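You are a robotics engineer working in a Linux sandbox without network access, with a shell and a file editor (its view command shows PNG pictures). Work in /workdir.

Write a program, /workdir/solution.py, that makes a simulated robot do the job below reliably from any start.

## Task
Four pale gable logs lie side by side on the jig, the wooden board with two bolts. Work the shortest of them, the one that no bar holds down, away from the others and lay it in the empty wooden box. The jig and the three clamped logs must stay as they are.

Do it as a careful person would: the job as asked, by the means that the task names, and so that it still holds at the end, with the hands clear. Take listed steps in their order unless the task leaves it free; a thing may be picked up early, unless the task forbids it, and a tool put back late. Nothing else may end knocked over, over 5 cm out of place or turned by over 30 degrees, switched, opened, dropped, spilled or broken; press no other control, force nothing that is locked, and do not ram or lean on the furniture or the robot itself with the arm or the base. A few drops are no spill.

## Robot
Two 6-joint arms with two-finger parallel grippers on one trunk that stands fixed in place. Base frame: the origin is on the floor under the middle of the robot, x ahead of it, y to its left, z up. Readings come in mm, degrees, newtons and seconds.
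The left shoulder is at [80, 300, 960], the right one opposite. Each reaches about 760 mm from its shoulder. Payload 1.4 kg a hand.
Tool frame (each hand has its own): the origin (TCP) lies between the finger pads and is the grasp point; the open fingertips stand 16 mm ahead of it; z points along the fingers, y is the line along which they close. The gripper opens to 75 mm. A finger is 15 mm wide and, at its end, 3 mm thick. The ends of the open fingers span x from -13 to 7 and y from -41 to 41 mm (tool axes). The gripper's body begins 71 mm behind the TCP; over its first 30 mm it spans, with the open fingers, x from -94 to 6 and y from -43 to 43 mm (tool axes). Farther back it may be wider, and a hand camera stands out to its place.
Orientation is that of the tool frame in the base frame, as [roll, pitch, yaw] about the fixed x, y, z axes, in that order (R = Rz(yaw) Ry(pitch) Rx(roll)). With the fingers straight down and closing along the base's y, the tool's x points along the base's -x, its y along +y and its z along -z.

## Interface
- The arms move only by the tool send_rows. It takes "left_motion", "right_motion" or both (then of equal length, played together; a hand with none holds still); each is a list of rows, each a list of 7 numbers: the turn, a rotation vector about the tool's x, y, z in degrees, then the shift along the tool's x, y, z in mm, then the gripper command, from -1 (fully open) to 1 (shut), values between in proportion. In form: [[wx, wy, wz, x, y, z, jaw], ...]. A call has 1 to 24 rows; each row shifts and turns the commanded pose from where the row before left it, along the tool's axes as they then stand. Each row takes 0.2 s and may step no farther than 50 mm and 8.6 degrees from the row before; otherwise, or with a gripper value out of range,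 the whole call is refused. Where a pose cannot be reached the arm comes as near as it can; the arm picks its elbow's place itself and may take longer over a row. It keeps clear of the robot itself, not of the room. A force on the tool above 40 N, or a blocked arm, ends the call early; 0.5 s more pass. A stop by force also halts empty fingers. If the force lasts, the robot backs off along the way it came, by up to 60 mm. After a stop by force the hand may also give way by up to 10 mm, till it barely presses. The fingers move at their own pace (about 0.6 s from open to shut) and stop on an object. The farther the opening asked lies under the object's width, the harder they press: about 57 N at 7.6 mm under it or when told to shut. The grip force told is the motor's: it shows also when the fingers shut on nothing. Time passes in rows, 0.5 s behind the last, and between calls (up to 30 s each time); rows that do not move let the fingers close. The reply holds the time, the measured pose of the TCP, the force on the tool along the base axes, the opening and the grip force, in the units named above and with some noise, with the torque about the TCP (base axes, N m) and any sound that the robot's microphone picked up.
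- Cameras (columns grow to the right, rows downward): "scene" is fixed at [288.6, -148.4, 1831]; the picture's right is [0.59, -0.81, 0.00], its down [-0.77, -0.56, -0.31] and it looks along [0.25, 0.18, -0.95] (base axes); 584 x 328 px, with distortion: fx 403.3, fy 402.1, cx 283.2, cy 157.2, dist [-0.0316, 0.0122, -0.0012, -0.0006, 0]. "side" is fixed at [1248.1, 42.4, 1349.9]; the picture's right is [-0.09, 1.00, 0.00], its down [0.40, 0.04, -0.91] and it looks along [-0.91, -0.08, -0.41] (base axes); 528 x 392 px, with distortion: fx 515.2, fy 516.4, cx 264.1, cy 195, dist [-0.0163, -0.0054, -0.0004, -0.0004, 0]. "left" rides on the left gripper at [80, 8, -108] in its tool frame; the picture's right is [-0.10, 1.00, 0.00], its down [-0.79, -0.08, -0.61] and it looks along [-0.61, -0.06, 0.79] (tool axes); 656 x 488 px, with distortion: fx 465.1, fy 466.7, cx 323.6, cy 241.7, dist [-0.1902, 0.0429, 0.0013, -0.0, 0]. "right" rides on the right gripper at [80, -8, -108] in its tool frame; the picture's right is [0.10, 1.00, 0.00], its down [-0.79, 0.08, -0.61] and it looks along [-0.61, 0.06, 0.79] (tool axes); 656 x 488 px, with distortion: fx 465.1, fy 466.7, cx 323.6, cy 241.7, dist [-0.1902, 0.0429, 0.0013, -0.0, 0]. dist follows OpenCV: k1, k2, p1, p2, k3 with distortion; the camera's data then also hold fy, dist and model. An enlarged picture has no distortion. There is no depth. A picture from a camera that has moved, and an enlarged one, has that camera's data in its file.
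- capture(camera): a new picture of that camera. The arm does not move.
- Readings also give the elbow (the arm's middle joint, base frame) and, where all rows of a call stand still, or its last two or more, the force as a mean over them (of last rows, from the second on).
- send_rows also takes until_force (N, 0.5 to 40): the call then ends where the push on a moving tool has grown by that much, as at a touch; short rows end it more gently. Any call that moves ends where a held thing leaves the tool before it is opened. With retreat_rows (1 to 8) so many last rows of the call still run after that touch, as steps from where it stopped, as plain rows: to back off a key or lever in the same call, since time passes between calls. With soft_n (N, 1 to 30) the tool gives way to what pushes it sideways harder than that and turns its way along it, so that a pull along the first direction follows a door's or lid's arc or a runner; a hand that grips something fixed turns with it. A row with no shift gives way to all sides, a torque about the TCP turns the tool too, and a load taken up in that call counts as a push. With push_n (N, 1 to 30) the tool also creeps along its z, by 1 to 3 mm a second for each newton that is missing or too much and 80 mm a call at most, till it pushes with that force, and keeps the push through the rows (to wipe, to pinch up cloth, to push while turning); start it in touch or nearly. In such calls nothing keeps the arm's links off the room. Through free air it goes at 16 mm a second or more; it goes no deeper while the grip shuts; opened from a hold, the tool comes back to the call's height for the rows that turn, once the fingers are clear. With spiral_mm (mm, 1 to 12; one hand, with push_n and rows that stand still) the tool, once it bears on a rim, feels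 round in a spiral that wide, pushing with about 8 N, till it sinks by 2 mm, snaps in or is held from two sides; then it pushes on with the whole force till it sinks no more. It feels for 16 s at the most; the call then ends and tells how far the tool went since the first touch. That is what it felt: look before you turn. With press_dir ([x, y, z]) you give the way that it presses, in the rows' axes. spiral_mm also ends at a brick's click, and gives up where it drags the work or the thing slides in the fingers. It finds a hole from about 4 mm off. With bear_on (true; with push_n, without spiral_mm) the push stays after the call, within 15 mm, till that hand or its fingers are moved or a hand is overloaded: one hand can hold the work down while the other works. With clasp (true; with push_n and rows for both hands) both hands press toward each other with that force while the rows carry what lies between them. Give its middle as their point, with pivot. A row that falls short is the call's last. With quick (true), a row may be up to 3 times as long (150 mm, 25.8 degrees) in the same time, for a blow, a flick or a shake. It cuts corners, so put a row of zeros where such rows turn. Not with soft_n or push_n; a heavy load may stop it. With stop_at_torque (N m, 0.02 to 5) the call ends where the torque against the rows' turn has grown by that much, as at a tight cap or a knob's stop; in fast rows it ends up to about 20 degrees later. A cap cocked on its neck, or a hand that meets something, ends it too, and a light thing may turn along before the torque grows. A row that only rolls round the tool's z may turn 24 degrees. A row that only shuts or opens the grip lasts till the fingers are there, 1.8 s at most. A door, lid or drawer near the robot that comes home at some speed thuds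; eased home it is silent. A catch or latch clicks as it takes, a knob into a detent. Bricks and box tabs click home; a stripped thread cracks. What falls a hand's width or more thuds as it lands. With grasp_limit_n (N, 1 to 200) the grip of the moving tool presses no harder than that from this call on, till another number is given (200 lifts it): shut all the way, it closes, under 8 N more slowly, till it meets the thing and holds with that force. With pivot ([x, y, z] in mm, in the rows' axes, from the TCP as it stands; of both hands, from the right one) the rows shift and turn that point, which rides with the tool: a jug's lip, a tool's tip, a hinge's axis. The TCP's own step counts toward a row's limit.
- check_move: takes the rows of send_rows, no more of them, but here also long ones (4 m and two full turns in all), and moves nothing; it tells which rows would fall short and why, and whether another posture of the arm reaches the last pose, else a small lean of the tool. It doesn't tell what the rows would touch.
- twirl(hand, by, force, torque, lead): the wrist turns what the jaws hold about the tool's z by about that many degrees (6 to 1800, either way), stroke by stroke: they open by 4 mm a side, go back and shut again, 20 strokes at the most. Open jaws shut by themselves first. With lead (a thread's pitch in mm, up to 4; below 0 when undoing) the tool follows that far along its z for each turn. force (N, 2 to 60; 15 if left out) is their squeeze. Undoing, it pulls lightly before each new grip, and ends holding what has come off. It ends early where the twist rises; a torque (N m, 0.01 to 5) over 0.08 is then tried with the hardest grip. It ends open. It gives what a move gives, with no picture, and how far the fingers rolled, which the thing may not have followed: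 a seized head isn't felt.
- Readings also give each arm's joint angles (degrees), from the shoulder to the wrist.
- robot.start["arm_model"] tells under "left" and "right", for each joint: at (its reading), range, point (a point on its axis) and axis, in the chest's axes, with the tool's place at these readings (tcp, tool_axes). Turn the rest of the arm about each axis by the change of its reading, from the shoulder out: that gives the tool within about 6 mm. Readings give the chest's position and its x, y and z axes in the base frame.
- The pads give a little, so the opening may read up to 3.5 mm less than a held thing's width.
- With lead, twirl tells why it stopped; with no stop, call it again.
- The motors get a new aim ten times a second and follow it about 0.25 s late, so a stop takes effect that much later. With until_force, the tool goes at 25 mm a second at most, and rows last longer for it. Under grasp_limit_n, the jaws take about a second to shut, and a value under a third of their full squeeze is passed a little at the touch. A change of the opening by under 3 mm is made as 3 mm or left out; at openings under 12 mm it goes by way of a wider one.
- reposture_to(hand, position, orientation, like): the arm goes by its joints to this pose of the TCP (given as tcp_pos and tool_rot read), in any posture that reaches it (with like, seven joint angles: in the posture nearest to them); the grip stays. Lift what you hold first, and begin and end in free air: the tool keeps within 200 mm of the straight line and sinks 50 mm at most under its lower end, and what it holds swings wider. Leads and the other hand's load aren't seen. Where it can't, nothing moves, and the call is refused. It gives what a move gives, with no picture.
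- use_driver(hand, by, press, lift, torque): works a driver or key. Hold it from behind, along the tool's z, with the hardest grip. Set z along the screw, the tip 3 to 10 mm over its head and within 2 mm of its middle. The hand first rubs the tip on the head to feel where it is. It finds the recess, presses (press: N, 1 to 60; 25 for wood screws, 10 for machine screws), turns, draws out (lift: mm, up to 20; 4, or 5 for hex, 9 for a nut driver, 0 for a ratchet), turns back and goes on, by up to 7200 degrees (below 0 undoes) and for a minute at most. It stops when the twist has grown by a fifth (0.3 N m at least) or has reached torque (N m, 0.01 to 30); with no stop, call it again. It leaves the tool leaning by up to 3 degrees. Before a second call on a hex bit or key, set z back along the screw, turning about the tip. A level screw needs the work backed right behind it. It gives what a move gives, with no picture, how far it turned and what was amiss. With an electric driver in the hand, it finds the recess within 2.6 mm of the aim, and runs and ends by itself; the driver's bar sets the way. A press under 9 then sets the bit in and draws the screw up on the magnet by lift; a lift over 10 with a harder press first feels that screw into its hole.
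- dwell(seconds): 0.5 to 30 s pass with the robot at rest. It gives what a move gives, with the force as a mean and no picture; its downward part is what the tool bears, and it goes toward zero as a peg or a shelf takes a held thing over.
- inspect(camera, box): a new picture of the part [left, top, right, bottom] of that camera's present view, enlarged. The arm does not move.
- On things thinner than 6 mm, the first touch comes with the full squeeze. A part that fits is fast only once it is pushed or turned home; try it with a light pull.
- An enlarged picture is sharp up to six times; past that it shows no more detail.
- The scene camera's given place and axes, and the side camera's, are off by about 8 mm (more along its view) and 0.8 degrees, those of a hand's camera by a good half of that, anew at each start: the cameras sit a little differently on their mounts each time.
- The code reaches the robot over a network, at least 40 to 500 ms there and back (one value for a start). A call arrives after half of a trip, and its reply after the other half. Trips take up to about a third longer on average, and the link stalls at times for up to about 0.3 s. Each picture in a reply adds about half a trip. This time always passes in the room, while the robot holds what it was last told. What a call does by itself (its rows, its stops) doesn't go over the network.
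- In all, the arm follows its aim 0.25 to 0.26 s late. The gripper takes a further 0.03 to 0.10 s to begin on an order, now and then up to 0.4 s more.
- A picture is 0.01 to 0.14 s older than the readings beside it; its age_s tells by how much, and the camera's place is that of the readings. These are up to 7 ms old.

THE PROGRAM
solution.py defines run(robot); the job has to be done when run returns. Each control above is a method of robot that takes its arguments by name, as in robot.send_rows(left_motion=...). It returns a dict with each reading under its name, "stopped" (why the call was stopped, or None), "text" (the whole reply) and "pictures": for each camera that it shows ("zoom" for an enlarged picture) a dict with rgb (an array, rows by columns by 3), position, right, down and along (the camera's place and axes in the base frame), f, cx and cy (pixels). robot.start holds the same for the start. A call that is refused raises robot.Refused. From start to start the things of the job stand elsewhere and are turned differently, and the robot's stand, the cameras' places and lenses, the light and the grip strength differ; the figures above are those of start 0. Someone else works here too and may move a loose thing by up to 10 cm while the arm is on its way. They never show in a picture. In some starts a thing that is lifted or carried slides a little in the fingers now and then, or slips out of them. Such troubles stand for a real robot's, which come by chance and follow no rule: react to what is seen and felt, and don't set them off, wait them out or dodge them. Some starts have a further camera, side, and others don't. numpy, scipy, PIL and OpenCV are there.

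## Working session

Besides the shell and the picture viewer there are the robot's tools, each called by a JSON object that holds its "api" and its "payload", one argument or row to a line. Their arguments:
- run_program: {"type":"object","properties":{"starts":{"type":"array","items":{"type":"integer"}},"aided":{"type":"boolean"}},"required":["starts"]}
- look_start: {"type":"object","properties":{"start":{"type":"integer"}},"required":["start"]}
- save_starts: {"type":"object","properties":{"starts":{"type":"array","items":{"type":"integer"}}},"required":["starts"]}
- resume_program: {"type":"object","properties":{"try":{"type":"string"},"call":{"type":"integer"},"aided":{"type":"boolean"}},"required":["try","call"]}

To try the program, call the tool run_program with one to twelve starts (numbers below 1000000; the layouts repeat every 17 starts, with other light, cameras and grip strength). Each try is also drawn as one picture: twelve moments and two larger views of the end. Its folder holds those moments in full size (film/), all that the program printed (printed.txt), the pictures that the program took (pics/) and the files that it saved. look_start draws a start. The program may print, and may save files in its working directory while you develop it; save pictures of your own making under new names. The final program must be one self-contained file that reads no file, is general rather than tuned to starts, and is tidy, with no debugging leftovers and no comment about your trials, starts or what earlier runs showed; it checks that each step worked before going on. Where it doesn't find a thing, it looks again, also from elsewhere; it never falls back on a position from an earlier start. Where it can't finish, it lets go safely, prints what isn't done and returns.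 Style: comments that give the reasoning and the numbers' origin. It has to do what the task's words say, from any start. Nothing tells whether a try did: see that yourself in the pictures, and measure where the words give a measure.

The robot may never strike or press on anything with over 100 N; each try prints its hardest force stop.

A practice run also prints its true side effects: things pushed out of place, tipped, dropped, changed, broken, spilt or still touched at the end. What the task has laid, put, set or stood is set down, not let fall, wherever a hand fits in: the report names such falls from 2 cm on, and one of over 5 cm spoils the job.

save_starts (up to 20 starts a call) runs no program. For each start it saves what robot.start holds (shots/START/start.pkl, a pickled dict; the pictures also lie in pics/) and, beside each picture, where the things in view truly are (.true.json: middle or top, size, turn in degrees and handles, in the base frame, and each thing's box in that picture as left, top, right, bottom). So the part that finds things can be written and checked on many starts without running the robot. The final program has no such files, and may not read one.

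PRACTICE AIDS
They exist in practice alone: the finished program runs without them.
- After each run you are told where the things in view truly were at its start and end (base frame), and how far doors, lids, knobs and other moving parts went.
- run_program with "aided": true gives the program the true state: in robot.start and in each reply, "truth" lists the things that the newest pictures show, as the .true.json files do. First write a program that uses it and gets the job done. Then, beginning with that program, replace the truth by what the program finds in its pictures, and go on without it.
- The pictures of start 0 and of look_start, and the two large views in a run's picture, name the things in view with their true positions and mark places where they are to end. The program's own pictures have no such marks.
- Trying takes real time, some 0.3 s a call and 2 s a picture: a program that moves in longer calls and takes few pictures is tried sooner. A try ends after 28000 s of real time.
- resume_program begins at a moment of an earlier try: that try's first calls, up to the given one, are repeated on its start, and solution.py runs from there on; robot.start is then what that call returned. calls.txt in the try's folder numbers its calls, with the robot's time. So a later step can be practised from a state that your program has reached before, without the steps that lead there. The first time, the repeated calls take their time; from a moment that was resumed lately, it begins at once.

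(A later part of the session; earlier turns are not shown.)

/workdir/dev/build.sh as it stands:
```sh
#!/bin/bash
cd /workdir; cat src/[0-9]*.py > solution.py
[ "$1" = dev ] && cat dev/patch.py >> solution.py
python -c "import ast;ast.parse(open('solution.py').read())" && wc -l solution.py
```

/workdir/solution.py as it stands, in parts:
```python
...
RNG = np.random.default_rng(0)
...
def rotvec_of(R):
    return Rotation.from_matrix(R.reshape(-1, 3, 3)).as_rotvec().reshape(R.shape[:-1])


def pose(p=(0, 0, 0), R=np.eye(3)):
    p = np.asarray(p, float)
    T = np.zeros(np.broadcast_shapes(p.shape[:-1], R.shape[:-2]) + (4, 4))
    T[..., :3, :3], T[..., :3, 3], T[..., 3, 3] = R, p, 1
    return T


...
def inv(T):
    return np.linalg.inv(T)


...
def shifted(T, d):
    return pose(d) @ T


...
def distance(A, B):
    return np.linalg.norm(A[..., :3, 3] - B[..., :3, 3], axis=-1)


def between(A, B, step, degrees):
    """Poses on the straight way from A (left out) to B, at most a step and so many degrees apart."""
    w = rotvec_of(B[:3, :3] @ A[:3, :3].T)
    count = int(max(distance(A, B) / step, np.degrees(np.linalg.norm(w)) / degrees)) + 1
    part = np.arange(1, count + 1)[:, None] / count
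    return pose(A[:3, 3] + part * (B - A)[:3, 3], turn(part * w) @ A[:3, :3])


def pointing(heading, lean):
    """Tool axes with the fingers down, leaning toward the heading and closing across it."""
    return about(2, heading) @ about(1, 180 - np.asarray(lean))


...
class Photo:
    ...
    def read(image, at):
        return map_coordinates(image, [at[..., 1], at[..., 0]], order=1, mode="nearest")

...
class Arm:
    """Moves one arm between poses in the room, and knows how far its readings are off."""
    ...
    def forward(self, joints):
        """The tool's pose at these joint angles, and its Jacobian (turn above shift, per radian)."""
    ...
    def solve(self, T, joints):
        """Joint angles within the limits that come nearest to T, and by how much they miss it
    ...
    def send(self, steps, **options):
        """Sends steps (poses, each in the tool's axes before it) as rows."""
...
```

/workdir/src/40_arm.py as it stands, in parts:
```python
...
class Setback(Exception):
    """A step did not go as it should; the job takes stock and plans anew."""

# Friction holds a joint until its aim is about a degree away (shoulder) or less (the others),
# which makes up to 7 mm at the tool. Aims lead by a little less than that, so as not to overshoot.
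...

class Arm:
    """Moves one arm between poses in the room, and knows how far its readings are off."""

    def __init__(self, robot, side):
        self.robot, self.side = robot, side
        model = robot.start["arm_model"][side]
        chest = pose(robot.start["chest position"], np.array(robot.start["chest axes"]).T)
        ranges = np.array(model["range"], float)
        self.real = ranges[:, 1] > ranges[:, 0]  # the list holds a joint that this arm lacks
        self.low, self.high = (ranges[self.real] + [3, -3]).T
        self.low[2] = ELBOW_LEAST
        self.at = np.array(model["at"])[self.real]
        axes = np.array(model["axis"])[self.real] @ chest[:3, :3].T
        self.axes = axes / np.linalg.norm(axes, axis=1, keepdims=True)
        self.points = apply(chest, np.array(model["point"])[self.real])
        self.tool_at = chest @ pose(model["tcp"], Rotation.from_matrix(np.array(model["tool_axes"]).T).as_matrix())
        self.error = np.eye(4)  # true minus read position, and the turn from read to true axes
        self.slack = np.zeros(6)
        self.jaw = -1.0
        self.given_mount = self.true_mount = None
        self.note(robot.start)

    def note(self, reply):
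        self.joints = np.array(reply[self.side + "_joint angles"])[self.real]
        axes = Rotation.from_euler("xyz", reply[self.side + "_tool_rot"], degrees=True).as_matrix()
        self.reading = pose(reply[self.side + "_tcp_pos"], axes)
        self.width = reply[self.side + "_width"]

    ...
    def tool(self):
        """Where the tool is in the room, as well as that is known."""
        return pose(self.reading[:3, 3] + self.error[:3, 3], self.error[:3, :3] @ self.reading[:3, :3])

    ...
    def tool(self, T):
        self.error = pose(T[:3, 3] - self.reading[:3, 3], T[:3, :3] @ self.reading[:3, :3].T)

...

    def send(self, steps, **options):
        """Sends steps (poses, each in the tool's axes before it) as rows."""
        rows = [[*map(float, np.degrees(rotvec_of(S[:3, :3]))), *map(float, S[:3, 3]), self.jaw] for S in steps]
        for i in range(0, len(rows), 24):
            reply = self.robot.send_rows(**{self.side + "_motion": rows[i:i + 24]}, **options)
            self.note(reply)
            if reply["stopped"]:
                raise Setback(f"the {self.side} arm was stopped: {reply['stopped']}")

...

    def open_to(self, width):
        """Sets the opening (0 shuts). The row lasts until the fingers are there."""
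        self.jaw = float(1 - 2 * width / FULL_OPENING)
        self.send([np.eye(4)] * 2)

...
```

{"api": "run_program", "payload": {
  "starts": [0]
}}

```text
start 0: the program ran to its end; ended at 152 s after 105 calls; force stops 0; side effects: none; picture: runs/006_start0/film.png
truly, at the start (base frame, mm): shortest gable log middle [586.0, 171.0, 887.0], turned -60.0 degrees; kit box top [563.0, -148.0, 875.0], turned 116.0 degrees; kit box middle [563.0, -148.0, 900.0], turned 116.0 degrees; short gable log middle [602.0, 181.0, 888.0], turned -60.0 degrees; long gable log middle [619.0, 191.0, 890.0], turned -60.0 degrees; longest gable log middle [636.0, 201.0, 891.0], turned -60.0 degrees; long hold-down bar middle [659.0, 197.0, 906.0], turned -33.0 degrees; small parts jig middle [667.0, 230.0, 905.0], turned -90.0 degrees; left wing nut middle [661.0, 195.0, 921.0], turned -90.0 degrees; heel block middle [717.0, 161.0, 897.0], turned -120.0 degrees; heel block middle [665.0, 71.0, 893.0], turned -60.0 degrees; eraser middle [785.0, 390.0, 876.0], turned -102.0 degrees; sanding block middle [800.0, -370.0, 885.0], turned -82.0 degrees; pine offcut middle [791.0, -190.0, 877.0], turned -133.0 degrees; pine offcut middle [800.0, -145.0, 877.0], turned -9.0 degrees; pine offcut middle [794.0, -100.0, 877.0], turned -125.0 degrees
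truly, at the end (base frame, mm): shortest gable log middle [558.0, -113.0, 882.0], turned -44.0 degrees; kit box top [563.0, -148.0, 875.0], turned 116.0 degrees; short gable log middle [603.0, 181.0, 888.0], turned -60.0 degrees; kit box middle [563.0, -148.0, 900.0], turned 116.0 degrees; long gable log middle [619.0, 191.0, 890.0], turned -60.0 degrees; longest gable log middle [636.0, 201.0, 891.0], turned -60.0 degrees; long hold-down bar middle [659.0, 197.0, 906.0], turned -33.0 degrees; left wing nut middle [661.0, 195.0, 921.0], turned -90.0 degrees; small parts jig middle [667.0, 230.0, 905.0], turned -90.0 degrees
The shortest log lies in the box.
```

```bash
cd /workdir && wc -l src/*.py dev/patch.py && cat runs/006_start0/log.txt
```

```text
   77 src/10_head.py
   95 src/20_things.py
  228 src/30_vision.py
   51 src/35_hand.py
  143 src/40_arm.py
  168 src/50_bench.py
  166 src/60_eyes.py
  187 src/70_job.py
   54 dev/patch.py
 1169 total
clear_hands t=1
    l move to [397.5 302.8 925.1] err [ 0.1  0.3 -0.7] [ 0.1 -0.  -0.1] q [-0.3 24.9 86.8 68.1 90.4 -0.4] w 75.0
    l move to [310. 370. 990.] err [-0.2  0.8  0.3] [ 0. -0. -0.] q [-15.5  -2.3 103.6  68.7  89.   -5.4] w 75.0
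  fit#1 FING 0.85 d [ 8.8 -3.7 -8.3] [0.3 0.1 0.1]
    r move to [ 397.4 -299.4  924.5] err [ 0.6 -0.1 -1. ] [-0.   0.1 -0. ] q [ 0.3 25.2 86.6 68.2 90.4 -0.3] w 75.0
    r move to [ 310. -370.  990.] err [-1.1 -0.9  2.2] [-0.2 -0.3  0.3] q [-15.5  -2.7 103.6  68.9  89.2  -5.6] w 75.0
  fit#2 FING 0.90 d [-5.2  2.8  1.5] [-0.3 -0.2 -0. ]
  fit#3 JIG 0.68 d [-0.5 -3.3  3.3] [ 0.1  0.2 -0.1]
  fit#4 BOX 0.85 d [-0.5 -0.9  2.3] [ 0.1 -0.2  0.2]
  fit#5 JIG 0.73 d [-0.3 -0.5  4.7] [ 0.1  0.  -0. ]
  log_in#6 scene r=70 score 0.78 LOG [585.6 174.4 886.8] [ -4.1   2.3 120.5]
SURVEY jig [668.1 233.6 886.4] [-0.  -4.5  0.1] box [ 562.6 -145.1  870. ] [  0.    0.  -64.5] log [585.  174.3 886.9] [ -4.    2.3 120.5] in jig [-83.  -59.1   7. ] [ -0.1   0.  120.4] front [480.3   0.  870. ] [ 0.   0.  -0.4]
PLAN None
drag t=7
DRAG left [-15.1   0.   22.4] [180.  34.  -0.] [  0.5 -56.   -0. ]
    l send 2 [] [309.4 370.  990.6] w 0.0
    l move to [559.4 204.6 982.1] err [-1.2  0.9  3.2] [-0.1 -0.1  0.2] q [  5.7  36.3  58.6  58.7  63.7 -48.5] w 0.0
  fit#7 JIG 0.72 d [ 6.2 -6.8  7.1] [ 1.2 -2.  -1. ]
  sight True error [-2.5  6.8 -2.8] [-1.2  2.   1. ]
  fit#8 LOG 0.60 d [0.8 0.3 0.1] [ 0.  -0.1 -0.3]
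    l move to [574.8 184.8 948.4] err [-1.8 -0.8 -4.6] [-0.3  0.7 -0.2] q [  9.1  40.2  61.4  50.4  65.5 -47.4] w 0.0
    l move to [574.8 184.8 948.4] err [-0.1  0.  -2.7] [ 0.4  0.2 -0.1] q [  9.3  40.1  61.1  50.3  66.3 -47.4] w 0.0
  fit#9 JIG 0.72 d [ 0.3 -0.7  1.2] [-0.  -0.2  0.1]
  sight True error [-2.7  7.6 -3.7] [-1.1  2.2  0.9]
  fit#10 LOG 0.76 d [-0. -0.  0.] [-0.2  0.2 -0. ]
    l move to [584.  172.4 927.6] err [ 0.4 -0.1 -2.4] [ 0.6  0.3 -0.2] q [ 10.6  43.6  59.5  48.   66.9 -46.3] w 0.0
    l move to [584.  172.4 927.6] err [ 3.   0.3 -0.2] [ 0.2 -0.2  0.3] q [ 10.5  43.6  59.5  47.4  66.9 -45.8] w 0.0
    l move to [584.  172.4 927.6] err [ 2.3 -0.4 -0.5] [-0.2 -0.3  0. ] q [ 10.4  43.3  60.1  47.   66.3 -45.9] w 0.0
    l move to [584.  172.4 927.6] err [-0.   0.2 -0.9] [ 0.  -0.1  0.1] q [ 10.4  42.9  60.8  47.   66.5 -45.9] w 0.0
  fit#11 JIG 0.71 d [ 0.3  1.6 -0.1] [-0.2 -0.1  0.2]
  sight True error [-3.2  6.1 -3.7] [-1.   2.2  0.7]
  fit#12 LOG 0.82 d [-0.1  0.1  0.1] [-0.1 -0.   0.1]
    l move to [583.9 172.5 927.7] err [-2.5 -0.6 -0.5] [-0.   0.4  0.1] q [ 10.3  42.4  61.4  46.9  66.3 -45.5] w 0.0
    l move to [583.9 172.5 927.7] err [-2.4  0.1 -0.6] [-0.   0.4  0.2] q [ 10.3  42.4  61.5  46.9  66.3 -45.5] w 0.0
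    l move to [583.9 172.5 927.7] err [ 1.7 -0.   2.6] [-0.3 -0.4 -0.1] q [ 10.1  42.9  60.2  47.1  66.  -45.9] w 0.0
    l move to [583.9 172.5 927.7] err [ 2.  -1.1  2.8] [-0.3 -0.5 -0.2] q [ 10.2  42.9  60.2  47.   66.  -45.9] w 0.0
    l move to [591.6 161.8 915. ] err [-0.2  0.8 -0. ] [-0.1  0.1  0.2] q [ 11.1  45.5  59.   45.7  66.7 -44.7] w 0.0
    l send 8 ['push_n', 'press_dir'] [597.3 160.7 910. ] w 0.0
    l send 19 ['push_n', 'press_dir'] [607.6 110.5 911.1] w 0.0
    l send 4 ['push_n', 'press_dir'] [607.7 106.6 911.6] w 0.0
    l move to [607.7 106.6 946.6] err [-20.3  -3.1 -30.9] [ 1.6  5.6 -1.2] q [ 18.1  48.   54.9  45.   71.  -39.1] w 0.0
    l move to [607.7 106.6 946.6] err [-2.8 -3.7 -7.1] [ 0.1  1.4 -0.5] q [ 17.6  48.   51.3  44.   70.8 -39.1] w 0.0
clear_hands t=9
    l move to [310. 370. 990.] err [ 1.9 -1.8 -0.7] [-0.5 -0.6  0.3] q [-13.6  -4.4 105.   66.5  89.1  -3.9] w 0.0
    l send 2 [] [310.5 369.8 989.1] w 75.0
  fit#13 JIG 0.70 d [ 0.2 -0.1  4.3] [0.1 0.2 0. ]
  fit#14 BOX 0.85 d [-0.   0.1  2.7] [ 0.1 -0.2 -0. ]
  fit#15 JIG 0.74 d [ 0.3 -0.4  4. ] [ 0.1  0.  -0.1]
  log_in#16 scene r=70 score 0.83 LOG [592.5 132.5 887.5] [ -4.1   1.7 115. ]
SURVEY jig [668.3 233.6 886.4] [-0.  -4.5  0.2] box [ 562.6 -145.   870. ] [  0.    0.  -64.5] log [591.9 132.5 887.6] [ -4.    1.7 115. ] in jig [ -76.3 -100.9    7.2] [  0.1  -0.2 114.9] front [480.3   0.  870. ] [ 0.   0.  -0.4]
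  dest left 14.5
PLAN ('left', np.int64(1), '[20.1  0.  10.2] [180.  30. 180.]', '[516.  88. 877.] [ 0.  0. 48.]')
pick t=14
    l send 2 [] [310.2 369.7 989. ] w 40.0
    l move to [574.7 154.8 974.7] err [ 0.8 -1.5 -2.1] [-0.3  0.5  0.2] q [ 13.3  51.2  33.8  70.1  68.7 -49. ] w 40.0
  fit#17 JIG 0.70 d [ 0.7 -2.6 -1. ] [-0.4  0.2 -0.6]
  sight True error [-3.2  7.2 -3.5] [-0.6  2.1  1.4]
  fit#18 LOG 0.66 d [ 0.9  0.3 -0.3] [-0.   0.   0.2]
    l move to [587.2 136.2 938.7] err [-0.5 -1.3 -3.3] [-0.2  0.3 -0. ] q [ 15.   53.9  37.5  63.2  68.9 -47.8] w 40.0
  fit#19 JIG 0.66 d [-0.7 -0.6 -1.5] [-0.2  0.1  0.1]
  sight True error [-2.7  7.8 -2.3] [-0.4  2.   1.3]
  fit#20 LOG 0.80 d [-0.2 -0.4  1.2] [0.  0.1 0. ]
    l move to [594.3 124.1 917.8] err [-1.2 -0.2 -0.4] [-0.1 -0.  -0.2] q [ 16.1  55.9  38.4  59.7  69.4 -46.9] w 40.0
  fit#21 JIG 0.68 d [-0.   0.3  0. ] [-0.3 -0.1  0. ]
  sight True error [-2.7  7.4 -2.8] [-0.1  2.1  1.2]
  fit#22 LOG 0.81 d [-0.1  0.2 -0.1] [0.3 0.1 0. ]
    l move to [598.6 117.  904.1] err [ 1.2 -0.9 -1.1] [ 0.1 -0.3  0.1] q [ 16.7  58.3  37.2  58.   70.  -46. ] w 40.0
    l move to [600.3 114.4 898.9] err [-0.   0.3  0.4] [ 0.1 -0.1  0. ] q [ 16.8  59.   36.5  58.1  70.  -45.9] w 40.0
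    l send 2 [] [601.2 114.1 898.2] w 18.5
    l move to [601.2 114.1 928.2] err [-0.4 -0.3  4.9] [-0.3 -1.2  0.2] q [ 16.9  61.2  24.9  66.2  70.2 -45.6] w 18.5
deliver t=16
  fit#23 LOG 0.81 d [1.2 0.1 1.1] [-0.5 -0.1  0.3]
    l move to [528.9 101.9 916.1] err [-1.5  0.9 -7.7] [0.3 0.8 0.1] q [ 28.7  55.4  39.3  76.4 119.9  73. ] w 18.5
    l move to [528.9 101.9 916.1] err [ 1.2 -0.5  2.6] [-0.3 -0.5 -0.2] q [ 28.8  54.7  38.4  76.4 120.   72.7] w 18.5
  fit#24 LOG 0.84 d [-0.3 -0.2  0. ] [-0.4 -0.8  0.1]
set_down t=17
    l move to [529.2 102.3 895.8] err [-3.4 -0.1 -2.8] [ 0.4  0.7 -0.2] q [ 28.7  54.6  44.2  72.6 119.3  72.5] w 18.5
    l move to [529.2 102.3 895.8] err [ 0.2 -0.5 -1.6] [-0.  -0.1 -0.1] q [ 28.5  54.8  43.7  72.  119.3  72.5] w 18.5
    l move to [529.2 102.3 882.8] err [ 0.3 -0.7  4.6] [-0.3 -0.2 -0. ] q [ 28.5  54.   46.7  69.5 119.1  72.5] w 18.5
    l send 2 [] [531.6  99.1 888. ] w 36.4
    l move to [531.6  99.1 928. ] err [-1.2  1.9  0.9] [0.2 0.5 0.2] q [ 28.4  57.7  30.2  82.2 119.   72.6] w 36.4
clear_hands t=17
    l move to [310. 370. 990.] err [-0.1 -0.5 -2.2] [ 0.  -0.4  0.3] q [-13.9  -4.6 105.7  66.4  88.7  -4.6] w 36.4
    l send 2 [] [308.9 368.9 987.5] w 75.0
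  fit#25 JIG 0.71 d [-0.1 -0.1  4.3] [ 0.1  0.2 -0. ]
  fit#26 BOX 0.85 d [0.  0.  2.6] [ 0.1 -0.2  0. ]
  fit#27 JIG 0.77 d [-0.8 -1.8  8.8] [ 0.2  0.  -0.3]
  log_in#28 scene r=70 score 0.88 LOG [518.5  84.2 877. ] [ 0.   0.  47.8]
SURVEY jig [668.1 233.6 886.4] [ 0.  -4.5  0.1] box [ 562.6 -145.   870. ] [  0.    0.  -64.5] log [518.5  84.2 877. ] [ 0.   0.  47.8] in jig [-150.2 -149.1    2.4] [ 3.3  3.  47.7] front [480.3   0.  870. ] [ 0.   0.  -0.4]
  dest left 14.5
  dest right 16.3
PLAN ('right', np.int64(0), '[-0.9  0.   9.9] [180.  34. 180.]', '[ 555.2 -108.7  882. ] [  0.    0.  -44.5]')
pick t=24
    r send 2 [] [ 308.  -371.   991.9] w 40.0
    r move to [484.1  46.2 961.5] err [-0.8 -0.3 -2.3] [-0.6  0.5 -0.1] q [38.3 43.8 52.1 51.2 84.9 -7.8] w 40.0
  fit#29 LOG 0.80 d [-1.6 -4.2  6.5] [-2.5 -1.7  1.6]
  sight True error [ 2.8  1.8 -7. ] [ 2.5  1.7 -1.6]
    r move to [499.9  63.6 926.7] err [2.4 2.5 1.6] [ 0.5 -0.8  0.3] q [ 39.5  49.7  47.8  48.4  86.8 -10.3] w 40.0
  fit#30 LOG 0.78 d [ 1.3 -0.4 -2.1] [-0.  -0.2  0.1]
  sight True error [ 1.7  2.2 -4.9] [ 2.5  1.9 -1.7]
    r move to [509.6  74.3 905.1] err [0.6 0.6 2.3] [ 0.3 -0.4  0.1] q [ 39.6  54.1  44.8  47.3  87.1 -10. ] w 40.0
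    r move to [509.6  74.3 905.1] err [0.9 0.7 0.9] [-0.1 -0.3  0.1] q [ 39.7  54.8  43.8  47.9  87.3 -10. ] w 40.0
  fit#31 LOG 0.74 d [ 1.2  0.1 -1.3] [ 0.1 -0.3 -0.1]
  sight True error [ 0.6  2.2 -3.5] [ 2.4  2.2 -1.6]
    r move to [509.6  74.3 905.1] err [2.1 0.1 0.8] [ 0.3 -0.3 -0.1] q [ 39.5  54.3  45.2  46.5  87.2 -10. ] w 40.0
    r move to [509.6  74.3 905.1] err [0.6 1.6 1. ] [ 0.3 -0.3 -0.1] q [39.7 54.3 45.1 46.5 87.2 -9.7] w 40.0
    r move to [509.6  74.3 905.1] err [1.8 0.1 3.3] [ 0.2 -0.3 -0.2] q [39.5 54.4 44.4 47.2 87.2 -9.9] w 40.0
    r move to [509.6  74.3 905.1] err [-0.9  0.7  0.1] [-0.1 -0.   0.2] q [ 39.7  54.2  45.3  46.8  87.1 -10.1] w 40.0
    r move to [515.6  81.  891.8] err [-0.1 -0.5  3.2] [-0.  -0.1 -0.1] q [39.7 57.6 41.3 47.4 87.3 -9.8] w 40.0
    r move to [517.9  83.5 886.9] err [2.1 0.9 0.4] [-0.  -0.1 -0.1] q [39.7 60.  38.6 47.7 87.3 -9.8] w 40.0
    r move to [517.9  83.5 886.9] err [ 3.3  1.2 -0.8] [ 0.5 -0.6 -0.2] q [39.7 59.1 40.8 45.7 87.3 -9.8] w 40.0
    r move to [517.9  83.5 886.9] err [ 1.2  0.9 -0.6] [-0.  -0.4 -0. ] q [39.9 59.3 40.3 46.4 87.7 -9.8] w 40.0
    r move to [517.9  83.5 886.9] err [-1.  -1.2  1.6] [-0.3  0.4 -0. ] q [39.7 59.4 39.2 48.2 87.3 -9.8] w 40.0
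    r send 2 [] [516.9  81.8 888.7] w 18.2
    r move to [516.9  81.8 918.7] err [-1.   0.1 -3.5] [-0.1  0.1  0.1] q [39.8 62.1 27.8 57.1 87.4 -9.8] w 18.2
deliver t=26
  fit#32 LOG 0.76 d [ 1.6 -0.2 -0.9] [ 1.7 -1.4 -0.7]
    r move to [ 554.  -106.7  972.8] err [-1.3  0.1  1.2] [ 1.5 -4.6  1.9] q [ 27.9  54.7  27.4  79.6 124.1  63. ] w 18.2
  fit#33 LOG 0.64 d [ 0.9 -0.  -1. ] [-0.2  0.5  0.1]
  fit#34 BOX 0.57 d [-4.  -1.7 -6.1] [ 1.3  3.1 -0.1]
  sight True error [-1.4  6.4  1.1] [ 1.1 -1.  -1.5]
    r move to [ 553.2 -106.1  973.8] err [ 2.2  0.8 -6.8] [ 1.3 -5.4  2.5] q [ 26.8  57.8  23.6  81.  122.1  62. ] w 18.2
    r move to [ 553.2 -106.1  973.8] err [ 0.2  0.1 -3.3] [ 2.  -5.4  2. ] q [ 26.6  56.6  25.   80.7 121.5  62.4] w 18.2
    r move to [ 553.2 -106.1  973.8] err [-1.9 -1.6 -3.7] [ 1.9 -5.4  2.2] q [ 26.6  54.4  29.3  78.7 121.6  62.3] w 18.2
    r move to [ 553.2 -106.1  973.8] err [ 2.   1.1 20.5] [ 2.9 -8.2  2.5] q [ 26.7  56.2  20.6  82.4 121.7  61.9] w 18.2
    r move to [ 553.2 -106.1  923.8] err [ -2.2  -1.7 -11.4] [-0.2 -0.1  1. ] q [ 26.5  61.5  28.2  79.1 121.7  63.8] w 18.2
    r move to [ 553.2 -106.1  923.8] err [ 1.1  0.1 -0.2] [ 0.7 -1.7  0.4] q [ 26.5  61.6  25.7  80.1 121.7  64.4] w 18.2
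  fit#35 LOG 0.53 d [-0.7  0.1  0. ] [-0.3  0.2  0.3]
  fit#36 BOX 0.60 d [-0.7  0.9  1.6] [0.1 0.3 0.2]
  sight True error [-0.8  5.6 -0.6] [ 1.  -1.3 -1.7]
set_down t=28
    r move to [ 553.6 -106.6  903.7] err [ 0.5  0.3 -1.9] [-0.1 -0.2 -0. ] q [ 26.6  63.4  26.7  79.2 121.6  65.2] w 18.2
    r move to [ 553.6 -106.6  903.7] err [1.2 1.  2.5] [ 0.2 -0.1  0.1] q [ 26.5  64.8  22.8  81.6 121.3  65.1] w 18.2
    r move to [ 553.6 -106.6  903.7] err [-1.   0.2 -7.9] [-0.2  0.7  0.1] q [ 26.6  63.6  27.5  78.9 121.4  65.1] w 18.2
    r move to [ 553.6 -106.6  903.7] err [ 1.4  0.6 10.8] [ 0.5 -0.9 -0.1] q [ 26.5  64.3  21.9  82.3 121.4  65.2] w 18.2
    r move to [ 553.6 -106.6  890.7] err [ 0.9 -0.2  4.5] [ 0.2 -0.7  0.1] q [ 26.5  60.1  34.7  73.7 121.6  65. ] w 18.2
    r send 2 [] [ 553.7 -107.2  891.6] w 36.1
    r move to [ 553.7 -107.2  931.6] err [1.4 0.4 5.4] [ 0.8 -2.3  0.4] q [ 26.5  60.6  24.3  81.1 121.7  64.3] w 36.1
clear_hands t=28
    r move to [ 310. -370.  990.] err [-0.  -2.6  0.7] [-0.2  0.  -0.4] q [-15.9  -0.8 102.   69.8  90.3  -7.3] w 36.1
    r send 2 [] [ 308.6 -372.1  991.4] w 75.0
  fit#37 JIG 0.72 d [-0.  -0.1  4.5] [0.1 0.2 0. ]
  fit#38 BOX 0.85 d [-0.  -0.   2.7] [ 0.1 -0.2 -0. ]
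  fit#39 BOX 0.84 d [-0.1  0.   2.7] [ 0.1 -0.1 -0. ]
  log_in#40 scene r=70 score 0.87 LOG [ 557.7 -110.4  882. ] [ -0.   -0.  135.7]
SURVEY jig [668.1 233.5 886.4] [ 0.  -4.5  0.1] box [ 562.6 -145.   870. ] [  0.    0.  -64.5] log [ 557.7 -110.4  882. ] [  0.    0.  135.7] in jig [-111.2 -343.6    4.3] [  3.2  -3.2 135.4] front [480.3   0.  870. ] [ 0.   0.  -0.4]
```

View /workdir/runs/006_start0/film.png

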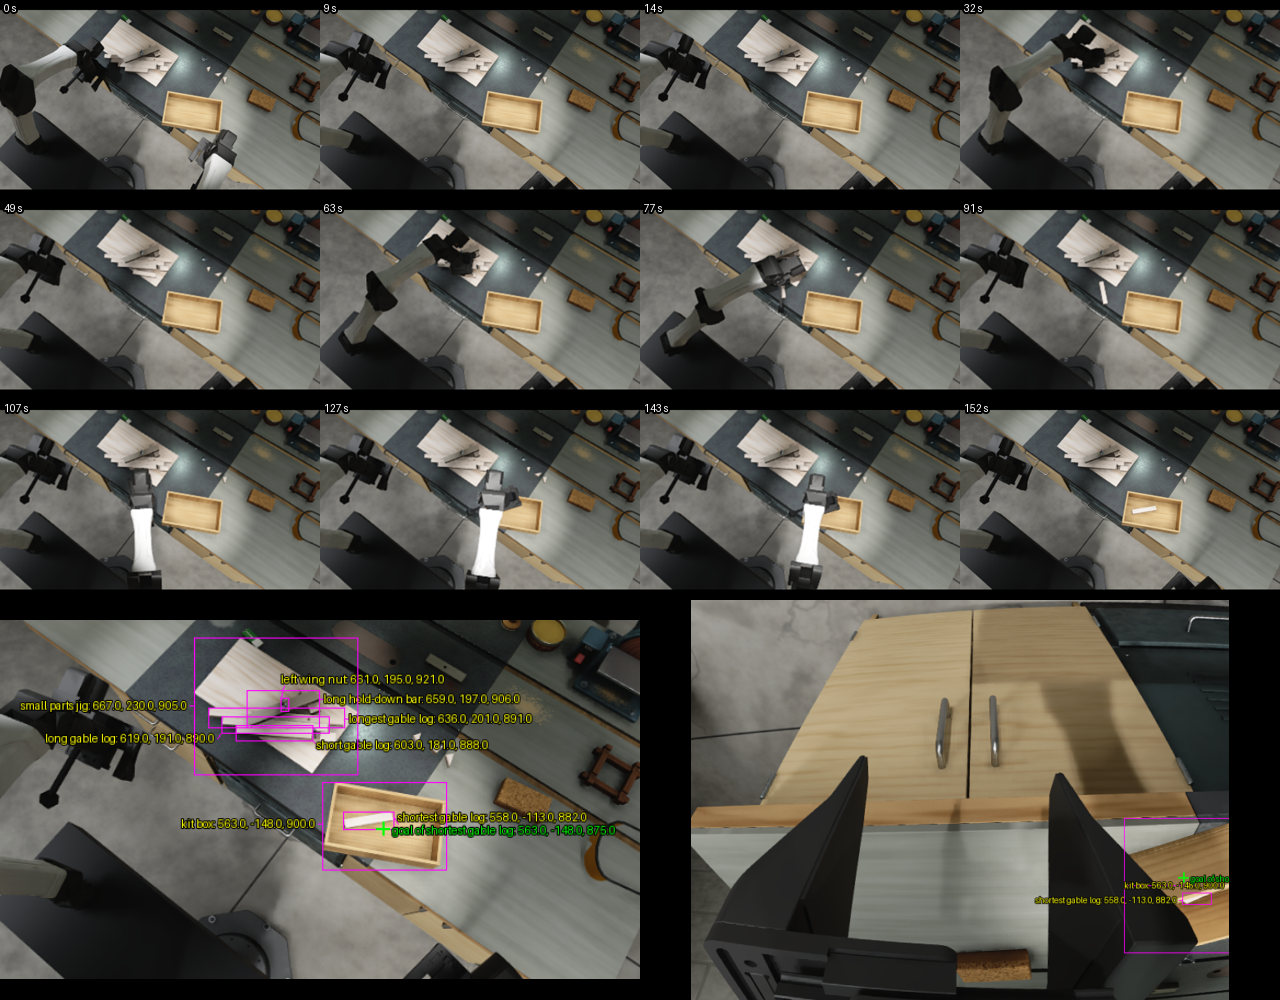

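```bash
cd /workdir && cp solution.py dev/solution_v1.py && cat src/[1-4]*.py > solution.py && cat >> solution.py <<'E'
import pickle
def run(robot):
    data=[]
    for side,sg in (("left",1),("right",-1)):
        A=Arm(robot,side); A.low[2]=17; st={'aim':A.reading.copy(),'q':A.joints.copy()}
        def goq(q,n=None):
            q0=st['q']; n=n or int(np.abs(q-q0).max()/2.0)+2
            aims=[st['aim']]+[A.forward(q0+(q-q0)*(i+1)/n)[0] for i in range(n)]
            before=A.joints.copy()
            A.send(inv(aims[:-1])@np.array(aims[1:])); st['aim']=aims[-1]; st['q']=q
            data.append((side,q.copy(),A.joints.copy(),before,A.reading.copy()))
        def gop(T):
            for S in [T]: goq(A.solve(S,A.solve(S,st['q'])[0])[0])
        gop(shifted(A.reading,[-20,0,90]))
        for r,lean in ((300,15),(420,25),(480,32),(540,42),(575,48)):
            gop(pose([60+r,sg*300,1000],pointing(0,lean)))
            q=st['q'].copy()
            for d in (1,-1,-1,1):
                q=q+d*np.array([3,-3,3,3,3,3.])*[1,1,1,1,1,1]; goq(q,5)
            for d in (1,1,-1,-1):
                q=q+d*np.array([1,-1,1,1,1,1.]); goq(q,3)
        gop(pose([310,sg*370,990],pointing(sg*10,10)))
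    pickle.dump(data,open('data.pkl','wb'))
E
```

```text
(no output)
```

{"api": "run_program", "payload": {
  "starts": [1,4,10]
}}

```text
start 1: the program ran to its end; ended at 149 s after 94 calls; force stops 0; side effects: none; picture: runs/007_start1/film.png
truly, at the start (base frame, mm): shortest gable log middle [536.0, 221.0, 887.0], turned -60.0 degrees; kit box top [501.0, -151.0, 875.0], turned 84.0 degrees; short gable log middle [552.0, 231.0, 888.0], turned -60.0 degrees; long gable log middle [569.0, 241.0, 890.0], turned -60.0 degrees; longest gable log middle [586.0, 251.0, 891.0], turned -60.0 degrees; long hold-down bar middle [609.0, 247.0, 906.0], turned -33.0 degrees; left wing nut middle [611.0, 245.0, 921.0], turned -90.0 degrees; small parts jig middle [617.0, 280.0, 905.0], turned -90.0 degrees; kit box middle [501.0, -151.0, 900.0], turned 84.0 degrees; heel block middle [615.0, 121.0, 893.0], turned -60.0 degrees; heel block middle [667.0, 211.0, 897.0], turned -120.0 degrees; eraser middle [735.0, 440.0, 876.0], turned -102.0 degrees; sanding block middle [750.0, -320.0, 885.0], turned -82.0 degrees
truly, at the end (base frame, mm): shortest gable log middle [536.0, 221.0, 887.0], turned -60.0 degrees; kit box top [501.0, -151.0, 875.0], turned 84.0 degrees; short gable log middle [552.0, 231.0, 888.0], turned -60.0 degrees; long gable log middle [569.0, 241.0, 890.0], turned -60.0 degrees; kit box middle [501.0, -151.0, 900.0], turned 84.0 degrees; longest gable log middle [586.0, 251.0, 891.0], turned -60.0 degrees; long hold-down bar middle [609.0, 247.0, 906.0], turned -33.0 degrees; left wing nut middle [611.0, 245.0, 921.0], turned -90.0 degrees; small parts jig middle [617.0, 280.0, 905.0], turned -90.0 degrees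; heel block middle [667.0, 211.0, 897.0], turned -120.0 degrees; heel block middle [615.0, 121.0, 893.0], turned -60.0 degrees; eraser middle [735.0, 440.0, 876.0], turned -102.0 degrees

start 4: the program ran to its end; ended at 182 s after 94 calls; force stops 0; side effects: none; picture: runs/007_start4/film.png
truly, at the start (base frame, mm): shortest gable log middle [586.0, 221.0, 887.0], turned -60.0 degrees; kit box top [614.0, -109.0, 875.0], turned -125.0 degrees; short gable log middle [602.0, 231.0, 888.0], turned -60.0 degrees; long gable log middle [619.0, 241.0, 890.0], turned -60.0 degrees; longest gable log middle [636.0, 251.0, 891.0], turned -60.0 degrees; long hold-down bar middle [659.0, 247.0, 906.0], turned -33.0 degrees; left wing nut middle [661.0, 245.0, 921.0], turned -90.0 degrees; small parts jig middle [667.0, 280.0, 905.0], turned -90.0 degrees; kit box middle [614.0, -109.0, 900.0], turned -125.0 degrees; heel block middle [665.0, 121.0, 893.0], turned -60.0 degrees; heel block middle [717.0, 211.0, 897.0], turned -120.0 degrees; sanding block middle [800.0, -320.0, 885.0], turned -82.0 degrees; eraser middle [785.0, 440.0, 876.0], turned -102.0 degrees; pine offcut middle [791.0, -140.0, 877.0], turned -133.0 degrees; pine offcut middle [800.0, -95.0, 877.0], turned -9.0 degrees
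truly, at the end (base frame, mm): shortest gable log middle [586.0, 221.0, 887.0], turned -60.0 degrees; kit box top [614.0, -109.0, 875.0], turned -125.0 degrees; short gable log middle [602.0, 231.0, 888.0], turned -60.0 degrees; long gable log middle [619.0, 241.0, 890.0], turned -60.0 degrees; longest gable log middle [636.0, 251.0, 891.0], turned -60.0 degrees; long hold-down bar middle [659.0, 247.0, 906.0], turned -33.0 degrees; left wing nut middle [661.0, 245.0, 921.0], turned -90.0 degrees; small parts jig middle [667.0, 280.0, 905.0], turned -90.0 degrees; kit box middle [614.0, -109.0, 900.0], turned -125.0 degrees; heel block middle [665.0, 121.0, 893.0], turned -60.0 degrees; heel block middle [717.0, 211.0, 897.0], turned -120.0 degrees

start 10: the program ran to its end; ended at 148 s after 94 calls; force stops 0; side effects: none; picture: runs/007_start10/film.png
truly, at the start (base frame, mm): shortest gable log middle [586.0, 171.0, 887.0], turned -60.0 degrees; kit box top [641.0, -127.0, 875.0], turned 77.0 degrees; short gable log middle [602.0, 181.0, 888.0], turned -60.0 degrees; long gable log middle [619.0, 191.0, 890.0], turned -60.0 degrees; longest gable log middle [636.0, 201.0, 891.0], turned -60.0 degrees; long hold-down bar middle [659.0, 197.0, 906.0], turned -33.0 degrees; small parts jig middle [667.0, 230.0, 905.0], turned -90.0 degrees; left wing nut middle [661.0, 195.0, 921.0], turned -90.0 degrees; kit box middle [641.0, -127.0, 900.0], turned 77.0 degrees; heel block middle [717.0, 161.0, 897.0], turned -120.0 degrees; heel block middle [665.0, 71.0, 893.0], turned -60.0 degrees; sanding block middle [800.0, -370.0, 885.0], turned -82.0 degrees; pine offcut middle [791.0, -190.0, 877.0], turned -133.0 degrees; pine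 offcut middle [800.0, -145.0, 877.0], turned -9.0 degrees; pine offcut middle [794.0, -100.0, 877.0], turned -125.0 degrees
truly, at the end (base frame, mm): shortest gable log middle [586.0, 171.0, 887.0], turned -60.0 degrees; kit box top [641.0, -127.0, 875.0], turned 77.0 degrees; short gable log middle [602.0, 181.0, 888.0], turned -60.0 degrees; long gable log middle [619.0, 191.0, 890.0], turned -60.0 degrees; longest gable log middle [636.0, 201.0, 891.0], turned -60.0 degrees; long hold-down bar middle [659.0, 197.0, 906.0], turned -33.0 degrees; left wing nut middle [661.0, 195.0, 921.0], turned -90.0 degrees; small parts jig middle [667.0, 230.0, 905.0], turned -90.0 degrees; kit box middle [641.0, -127.0, 900.0], turned 77.0 degrees
```

```bash
cd /workdir && dev/build.sh dev && python - <<'E'
import pickle,numpy as np
np.set_printoptions(precision=2,suppress=True,linewidth=200)
for s in (1,4,10):
    D=pickle.load(open(f'runs/007_start{s}/data.pkl','rb'))
    for side in ('left','right'):
        d=[x for x in D if x[0]==side][1:-1]
        for k in range(5):
            b=d[9*k:9*k+9]; lead=np.array([x[1]-x[2] for x in b])
            up=(lead[1]+lead[4])/2; dn=(lead[2]+lead[3])/2
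            print(s,side[0],b[0][2].round(0),'sag',(up+dn)/2,'band',np.abs(up-dn)/2)
D=pickle.load(open(f'runs/007_start1/data.pkl','rb'))
for x in [x for x in D if x[0]=='right'][19:46]: print(x[1],x[1]-x[2],x[2]-x[3])
E
```

```text
1169 solution.py
1 l [ 0.  3. 97. 66. 90. -0.] sag [ 0.01  0.02 -0.24  0.14  0.03  0.03] band [0.25 0.57 0.52 0.32 0.38 0.33]
1 l [ 0. 19. 78. 58. 90.  0.] sag [-0.1  -0.08 -0.14  0.02 -0.15 -0.12] band [0.25 0.62 0.32 0.35 0.45 0.38]
1 l [ 0. 27. 69. 52. 90.  0.] sag [ 0.   -0.21 -0.01 -0.16  0.   -0.05] band [0.2  0.6  0.22 0.45 0.45 0.3 ]
1 l [ 0. 32. 66. 40. 90.  0.] sag [-0.02 -0.11 -0.27 -0.03 -0.02  0.  ] band [0.23 0.73 0.27 0.35 0.33 0.3 ]
1 l [ 0. 35. 64. 33. 90.  0.] sag [ 0.   -0.2   0.01 -0.09  0.01  0.08] band [0.25 0.65 0.15 0.52 0.4  0.33]
1 r [-0.  2. 98. 66. 90. -0.] sag [-0.14 -0.01 -0.1   0.05 -0.04 -0.06] band [0.35 0.4  0.28 0.38 0.45 0.33]
1 r [ 0. 19. 79. 58. 90.  0.] sag [-0.09 -0.23  0.16 -0.06  0.01 -0.02] band [0.2  0.62 0.32 0.37 0.3  0.22]
1 r [ 0. 27. 69. 52. 90.  0.] sag [-0.02 -0.08  0.01 -0.13  0.06 -0.04] band [0.17 0.62 0.25 0.57 0.3  0.3 ]
1 r [ 0. 32. 66. 41. 90.  0.] sag [-0.04 -0.   -0.15  0.07  0.06  0.03] band [0.25 0.57 0.05 0.75 0.4  0.32]
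1 r [ 0. 35. 64. 33. 90.  0.] sag [-0.12 -0.15  0.07 -0.07 -0.14 -0.04] band [0.17 0.65 0.1  0.6  0.35 0.4 ]
4 l [-0.  3. 97. 66. 90. -0.] sag [-0.02 -0.1  -0.07 -0.07 -0.03  0.05] band [0.2  0.4  0.43 0.27 0.28 0.27]
4 l [ 0. 19. 79. 58. 90.  0.] sag [-0.02 -0.17  0.   -0.03 -0.03  0.03] band [0.35 0.58 0.32 0.4  0.53 0.35]
4 l [ 0. 26. 70. 52. 90.  0.] sag [ 0.01 -0.24  0.08  0.11 -0.08  0.08] band [0.18 0.6  0.2  0.4  0.28 0.25]
4 l [ 0. 31. 67. 40. 90.  0.] sag [-0.01 -0.06 -0.24  0.05 -0.08  0.01] band [0.25 0.85 0.45 0.2  0.43 0.37]
4 l [ 0. 35. 64. 33. 90.  0.] sag [ 0.01 -0.12 -0.12  0.07 -0.08  0.01] band [0.18 0.85 0.48 0.2  0.27 0.32]
4 r [ 0.  2. 97. 66. 90.  0.] sag [-0.07  0.19 -0.39  0.17 -0.02 -0.15] band [0.35 0.4  0.4  0.33 0.43 0.43]
4 r [ 0. 19. 78. 58. 90.  0.] sag [-0.1  -0.   -0.28  0.06 -0.24 -0.15] band [0.23 0.55 0.33 0.5  0.3  0.22]
4 r [ 0. 27. 70. 52. 90.  0.] sag [-0.15 -0.02 -0.1   0.04 -0.29 -0.11] band [0.23 0.68 0.2  0.4  0.25 0.23]
4 r [ 0. 32. 67. 40. 90.  0.] sag [-0.06 -0.09 -0.14 -0.02 -0.06 -0.06] band [0.23 0.53 0.12 0.55 0.38 0.23]
4 r [ 0. 35. 64. 33. 90.  0.] sag [ 0.04 -0.21  0.12 -0.28  0.07 -0.01] band [0.23 0.63 0.13 0.42 0.15 0.23]
10 l [ 0.  2. 97. 66. 90.  0.] sag [-0.04 -0.11 -0.04  0.07  0.1  -0.08] band [0.28 0.3  0.38 0.15 0.25 0.38]
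10 l [ 0. 19. 78. 58. 90.  0.] sag [-0.01 -0.05 -0.08  0.03  0.05 -0.03] band [0.3  0.6  0.3  0.4  0.25 0.43]
10 l [ 0. 26. 71. 51. 90.  0.] sag [-0.06 -0.1  -0.22  0.24 -0.   -0.16] band [0.2  0.8  0.3  0.33 0.3  0.25]
10 l [ 0. 31. 66. 40. 90.  0.] sag [-0.16  0.15 -0.33  0.05 -0.13 -0.13] band [0.25 0.62 0.3  0.45 0.42 0.33]
10 l [ 0. 35. 64. 33. 90.  0.] sag [-0.18 -0.17  0.15 -0.01 -0.1  -0.23] band [0.17 0.78 0.12 0.52 0.15 0.38]
10 r [-0.  2. 97. 66. 90. -0.] sag [-0.    0.19 -0.51  0.29 -0.04 -0.05] band [0.22 0.35 0.3  0.33 0.45 0.13]
10 r [ 0. 19. 78. 58. 90.  0.] sag [-0.11 -0.03 -0.22 -0.03 -0.19 -0.09] band [0.23 0.53 0.2  0.5  0.3  0.25]
10 r [ 0. 26. 70. 52. 90.  0.] sag [-0.09 -0.25  0.05 -0.27 -0.09 -0.16] band [0.25 0.6  0.15 0.53 0.4  0.23]
10 r [ 0. 31. 67. 40. 90.  0.] sag [-0.01  0.07 -0.39  0.34 -0.06 -0.02] band [0.18 1.   0.67 0.2  0.32 0.28]
10 r [ 0. 35. 64. 33. 90.  0.] sag [-0.06 -0.22  0.07 -0.03 -0.14 -0.07] band [0.28 0.93 0.32 0.22 0.45 0.42]
[ 0.01 26.95 69.56 51.49 90.01  0.01] [-0.29  0.25  0.16 -0.21 -0.39 -0.19] [-0.1  7.6 -8.9 -6.  -0.2 -0.2]
[ 3.01 23.95 72.56 54.49 93.01  3.01] [ 0.11 -0.45 -0.04  0.79  0.21  0.11] [ 2.6 -2.3  3.2  2.   2.4  2.7]
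[ 0.01 26.95 69.56 51.49 90.01  0.01] [-0.09  0.65 -0.54 -0.41 -0.09 -0.39] [-2.8  1.9 -2.5 -1.8 -2.7 -2.5]
[-2.99 29.95 66.56 48.49 87.01 -2.99] [-0.29  0.45  0.06 -1.01 -0.39 -0.29] [-2.8  3.2 -3.6 -2.4 -2.7 -3.1]
[ 0.01 26.95 69.56 51.49 90.01  0.01] [ 0.21 -0.95  0.56  0.09  0.51  0.41] [ 2.5 -1.6  2.5  1.9  2.1  2.3]
[ 1.01 25.95 70.56 52.49 91.01  1.01] [ 0.21 -0.65  0.06  0.39  0.41  0.31] [ 1.  -1.3  1.5  0.7  1.1  1.1]
[ 2.01 24.95 71.56 53.49 92.01  2.01] [ 0.11 -0.35 -0.44  0.59  0.31  0.31] [ 1.1 -1.3  1.5  0.8  1.1  1. ]
[ 1.01 25.95 70.56 52.49 91.01  1.01] [-0.19  0.45 -0.34 -0.31 -0.29 -0.09] [-0.7  0.2 -1.1 -0.1 -0.4 -0.6]
[ 0.01 26.95 69.56 51.49 90.01  0.01] [-0.39  0.65 -0.54 -0.21 -0.59 -0.29] [-0.8  0.8 -0.8 -1.1 -0.7 -0.8]
[ 0.01 32.22 65.9  39.87 90.01  0.01] [-0.19  0.52 -0.2  -0.83 -0.19 -0.09] [ -0.2   5.4  -4.  -11.   -0.4  -0.2]
[ 3.01 29.22 68.9  42.87 93.01  3.01] [ 0.21 -0.38 -0.4   1.17  0.41  0.31] [ 2.6 -2.1  3.2  1.   2.4  2.6]
[ 0.01 32.22 65.9  39.87 90.01  0.01] [-0.29  0.62 -0.3  -0.63 -0.39 -0.29] [-2.5  2.  -3.1 -1.2 -2.2 -2.4]
[-2.99 35.22 62.9  36.87 87.01 -2.99] [-0.29  0.52 -0.1  -0.73 -0.29 -0.29] [-3.   3.1 -3.2 -2.9 -3.1 -3. ]
[ 0.01 32.22 65.9  39.87 90.01  0.01] [ 0.21 -0.78  0.2   0.47  0.51  0.41] [ 2.5 -1.7  2.7  1.8  2.2  2.3]
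[ 1.01 31.22 66.9  40.87 91.01  1.01] [ 0.11 -0.88  0.2   0.17  0.21  0.21] [ 1.1 -0.9  1.   1.3  1.3  1.2]
[ 2.01 30.22 67.9  41.87 92.01  2.01] [ 0.21 -0.98  0.    0.07  0.31  0.11] [ 0.9 -0.9  1.2  1.1  0.9  1.1]
[ 1.01 31.22 66.9  40.87 91.01  1.01] [-0.19  0.02  0.3  -0.73 -0.29 -0.29] [-0.6  0.  -1.3 -0.2 -0.4 -0.6]
[ 0.01 32.22 65.9  39.87 90.01  0.01] [-0.29  0.52 -0.2  -0.43 -0.39 -0.19] [-0.9  0.5 -0.5 -1.3 -0.9 -1.1]
[ 0.01 35.75 63.62 32.63 90.01  0.01] [-0.29  0.65 -0.08 -0.47 -0.39 -0.29] [ 0.   3.4 -2.4 -7.2  0.   0.1]
[ 3.01 32.75 66.62 35.63 93.01  3.01] [ 0.01 -0.95  0.42  0.33  0.11  0.41] [ 2.7 -1.4  2.5  2.2  2.5  2.3]
[ 0.01 35.75 63.62 32.63 90.01  0.01] [-0.29  0.65 -0.28 -0.47 -0.49 -0.29] [-2.7  1.4 -2.3 -2.2 -2.4 -2.3]
[-2.99 38.75 60.62 29.63 87.01 -2.99] [-0.29  0.35  0.22 -0.87 -0.49 -0.59] [-3.   3.3 -3.5 -2.6 -3.  -2.7]
[ 0.01 35.75 63.62 32.63 90.01  0.01] [ 0.11 -0.65 -0.08  0.73  0.31  0.31] [ 2.6 -2.   3.3  1.4  2.2  2.1]
[ 1.01 34.75 64.62 33.63 91.01  1.01] [ 0.11 -0.95  0.32  0.53  0.31  0.31] [ 1.  -0.7  0.6  1.2  1.   1. ]
[ 2.01 33.75 65.62 34.63 92.01  2.01] [ 0.21 -1.05  0.52 -0.17  0.41  0.21] [ 0.9 -0.9  0.8  1.7  0.9  1.1]
[ 1.01 34.75 64.62 33.63 91.01  1.01] [-0.19 -0.05  0.32 -0.47 -0.09 -0.09] [-0.6  0.  -0.8 -0.7 -0.5 -0.7]
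[ 0.01 35.75 63.62 32.63 90.01  0.01] [-0.39  0.35  0.32 -0.87 -0.49 -0.39] [-0.8  0.6 -1.  -0.6 -0.6 -0.7]
```

```bash
cd /workdir && python - <<'E'
p='/workdir/src/40_arm.py'; s=open(p).read()
i=s.index('# Friction holds a joint'); j=s.index('class Arm:')
s=s[:i]+'''# Measured by stepping the joints to and fro: friction holds each until its aim is this many
# degrees away (the shoulder more as the arm reaches out), which makes up to 9 mm at the tool.
SLACK = np.array([0.22, 0.3, 0.3, 0.35, 0.33, 0.28])
SHOULDER_SLACK = np.array([0, 0.55, 0, 0, 0, 0])
STIFFNESS = np.array([80, 80, 80, 10, 10, 10]) * 1000.0  # N mm per radian, from the yield under a known push
ELBOW_LEAST = 32.0  # the elbow is straight at a reading of 14; near there small steps go astray
FULL_OPENING = 75.0


'''+s[j:]
s=s.replace('''        self.slack = np.zeros(6)
''','')
s=s.replace('''        self.note(robot.start)
''','''        self.note(robot.start)
        self.aim, self.aim_joints = self.reading, self.joints  # what the arm was last told
''')
i=s.index('    def send('); j=s.index('    def open_to(')
s=s[:i]+'''    def send(self, aims):
        """Sends the poses as rows, each a step from the one before."""
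        steps = inv([self.aim, *aims[:-1]]) @ aims
        rows = [[*map(float, np.degrees(rotvec_of(S[:3, :3]))), *map(float, S[:3, 3]), self.jaw] for S in steps]
        for i in range(0, len(rows), 24):
            reply = self.robot.send_rows(**{self.side + "_motion": rows[i:i + 24]})
            self.note(reply)
            if reply["stopped"]:
                self.aim, self.aim_joints = self.reading, self.joints
                raise Setback(f"the {self.side} arm was stopped: {reply['stopped']}")
        self.aim = aims[-1]

    def move(self, *targets, step=30.0, force=(0, 0, 0)):
        """Straight from target to target, a step per row (0.2 s). Each joint's aim leads by its
        slack, and by what it must yield for the tool to press with the force (N, base axes)."""
        joints, here, aims = self.joints, self.reading, [self.aim]
        lead = np.clip(self.aim_joints - joints, -2 * SLACK - SHOULDER_SLACK, 2 * SLACK + SHOULDER_SLACK)
        for target in map(self.as_read, targets):
            for T in between(here, target, step, 5.0):
                before, joints = joints, self.solve(T, joints)[0]
                way = np.sign(joints - before) * (np.abs(joints - before) > 0.08)
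                slack = SLACK + SHOULDER_SLACK * abs(np.sin(np.radians(joints[1])))
                lead = np.where((way != 0) & (way * lead < slack), way * slack, lead)
                give = np.degrees(force @ self.forward(joints)[1][3:] / STIFFNESS)
                aim_joints = np.clip(joints + lead + give, self.low - 2, self.high + 2)
                aims.extend(between(aims[-1], self.forward(aim_joints)[0], 48.0, 8.0))  # a row's limits
            here = target
        self.send(np.array(aims[1:]))
        self.aim_joints = aim_joints

    def settle(self, target, tolerance=2.0, step=10.0):
        """Moves until the readings agree with the target; returns the distance that is left."""
        for _ in range(4):
            if distance(self.tool, target) < tolerance:
                break
            self.move(target, step=step)
        return distance(self.tool, target)

'''+s[j:]
s=s.replace("self.send([np.eye(4)] * 2)","self.send(np.array([self.aim] * 2))")
open(p,'w').write(s)
E
cat src/[1-4]*.py > solution.py && cat >> solution.py <<'E'
import pickle
def run(robot):
    data=[]
    for side,sg in (("left",1),("right",-1)):
        A=Arm(robot,side)
        A.move(shifted(A.reading,[-20,0,100]))
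        for low,r,lean in ((32,470,32),(32,560,38),(26,620,30),(32,620,30),(40,620,30)):
            A.low[2]=low
            for k in range(3):
                T=pose(np.array([60+r,sg*300,1010])+RNG.uniform(-14,14,3),pointing(-sg*20,lean))
                e=[]
                for i in range(3):
                    A.move(T,step=30 if k==0==i else 10); e.append((A.tool-T)[:3,3])
                data.append((side,low,r,A.joints,np.array(e)))
        A.move(pose([310,sg*370,990],pointing(sg*10,10)))
    pickle.dump(data,open('data.pkl','wb'))
E
```

```text
(no output)
```

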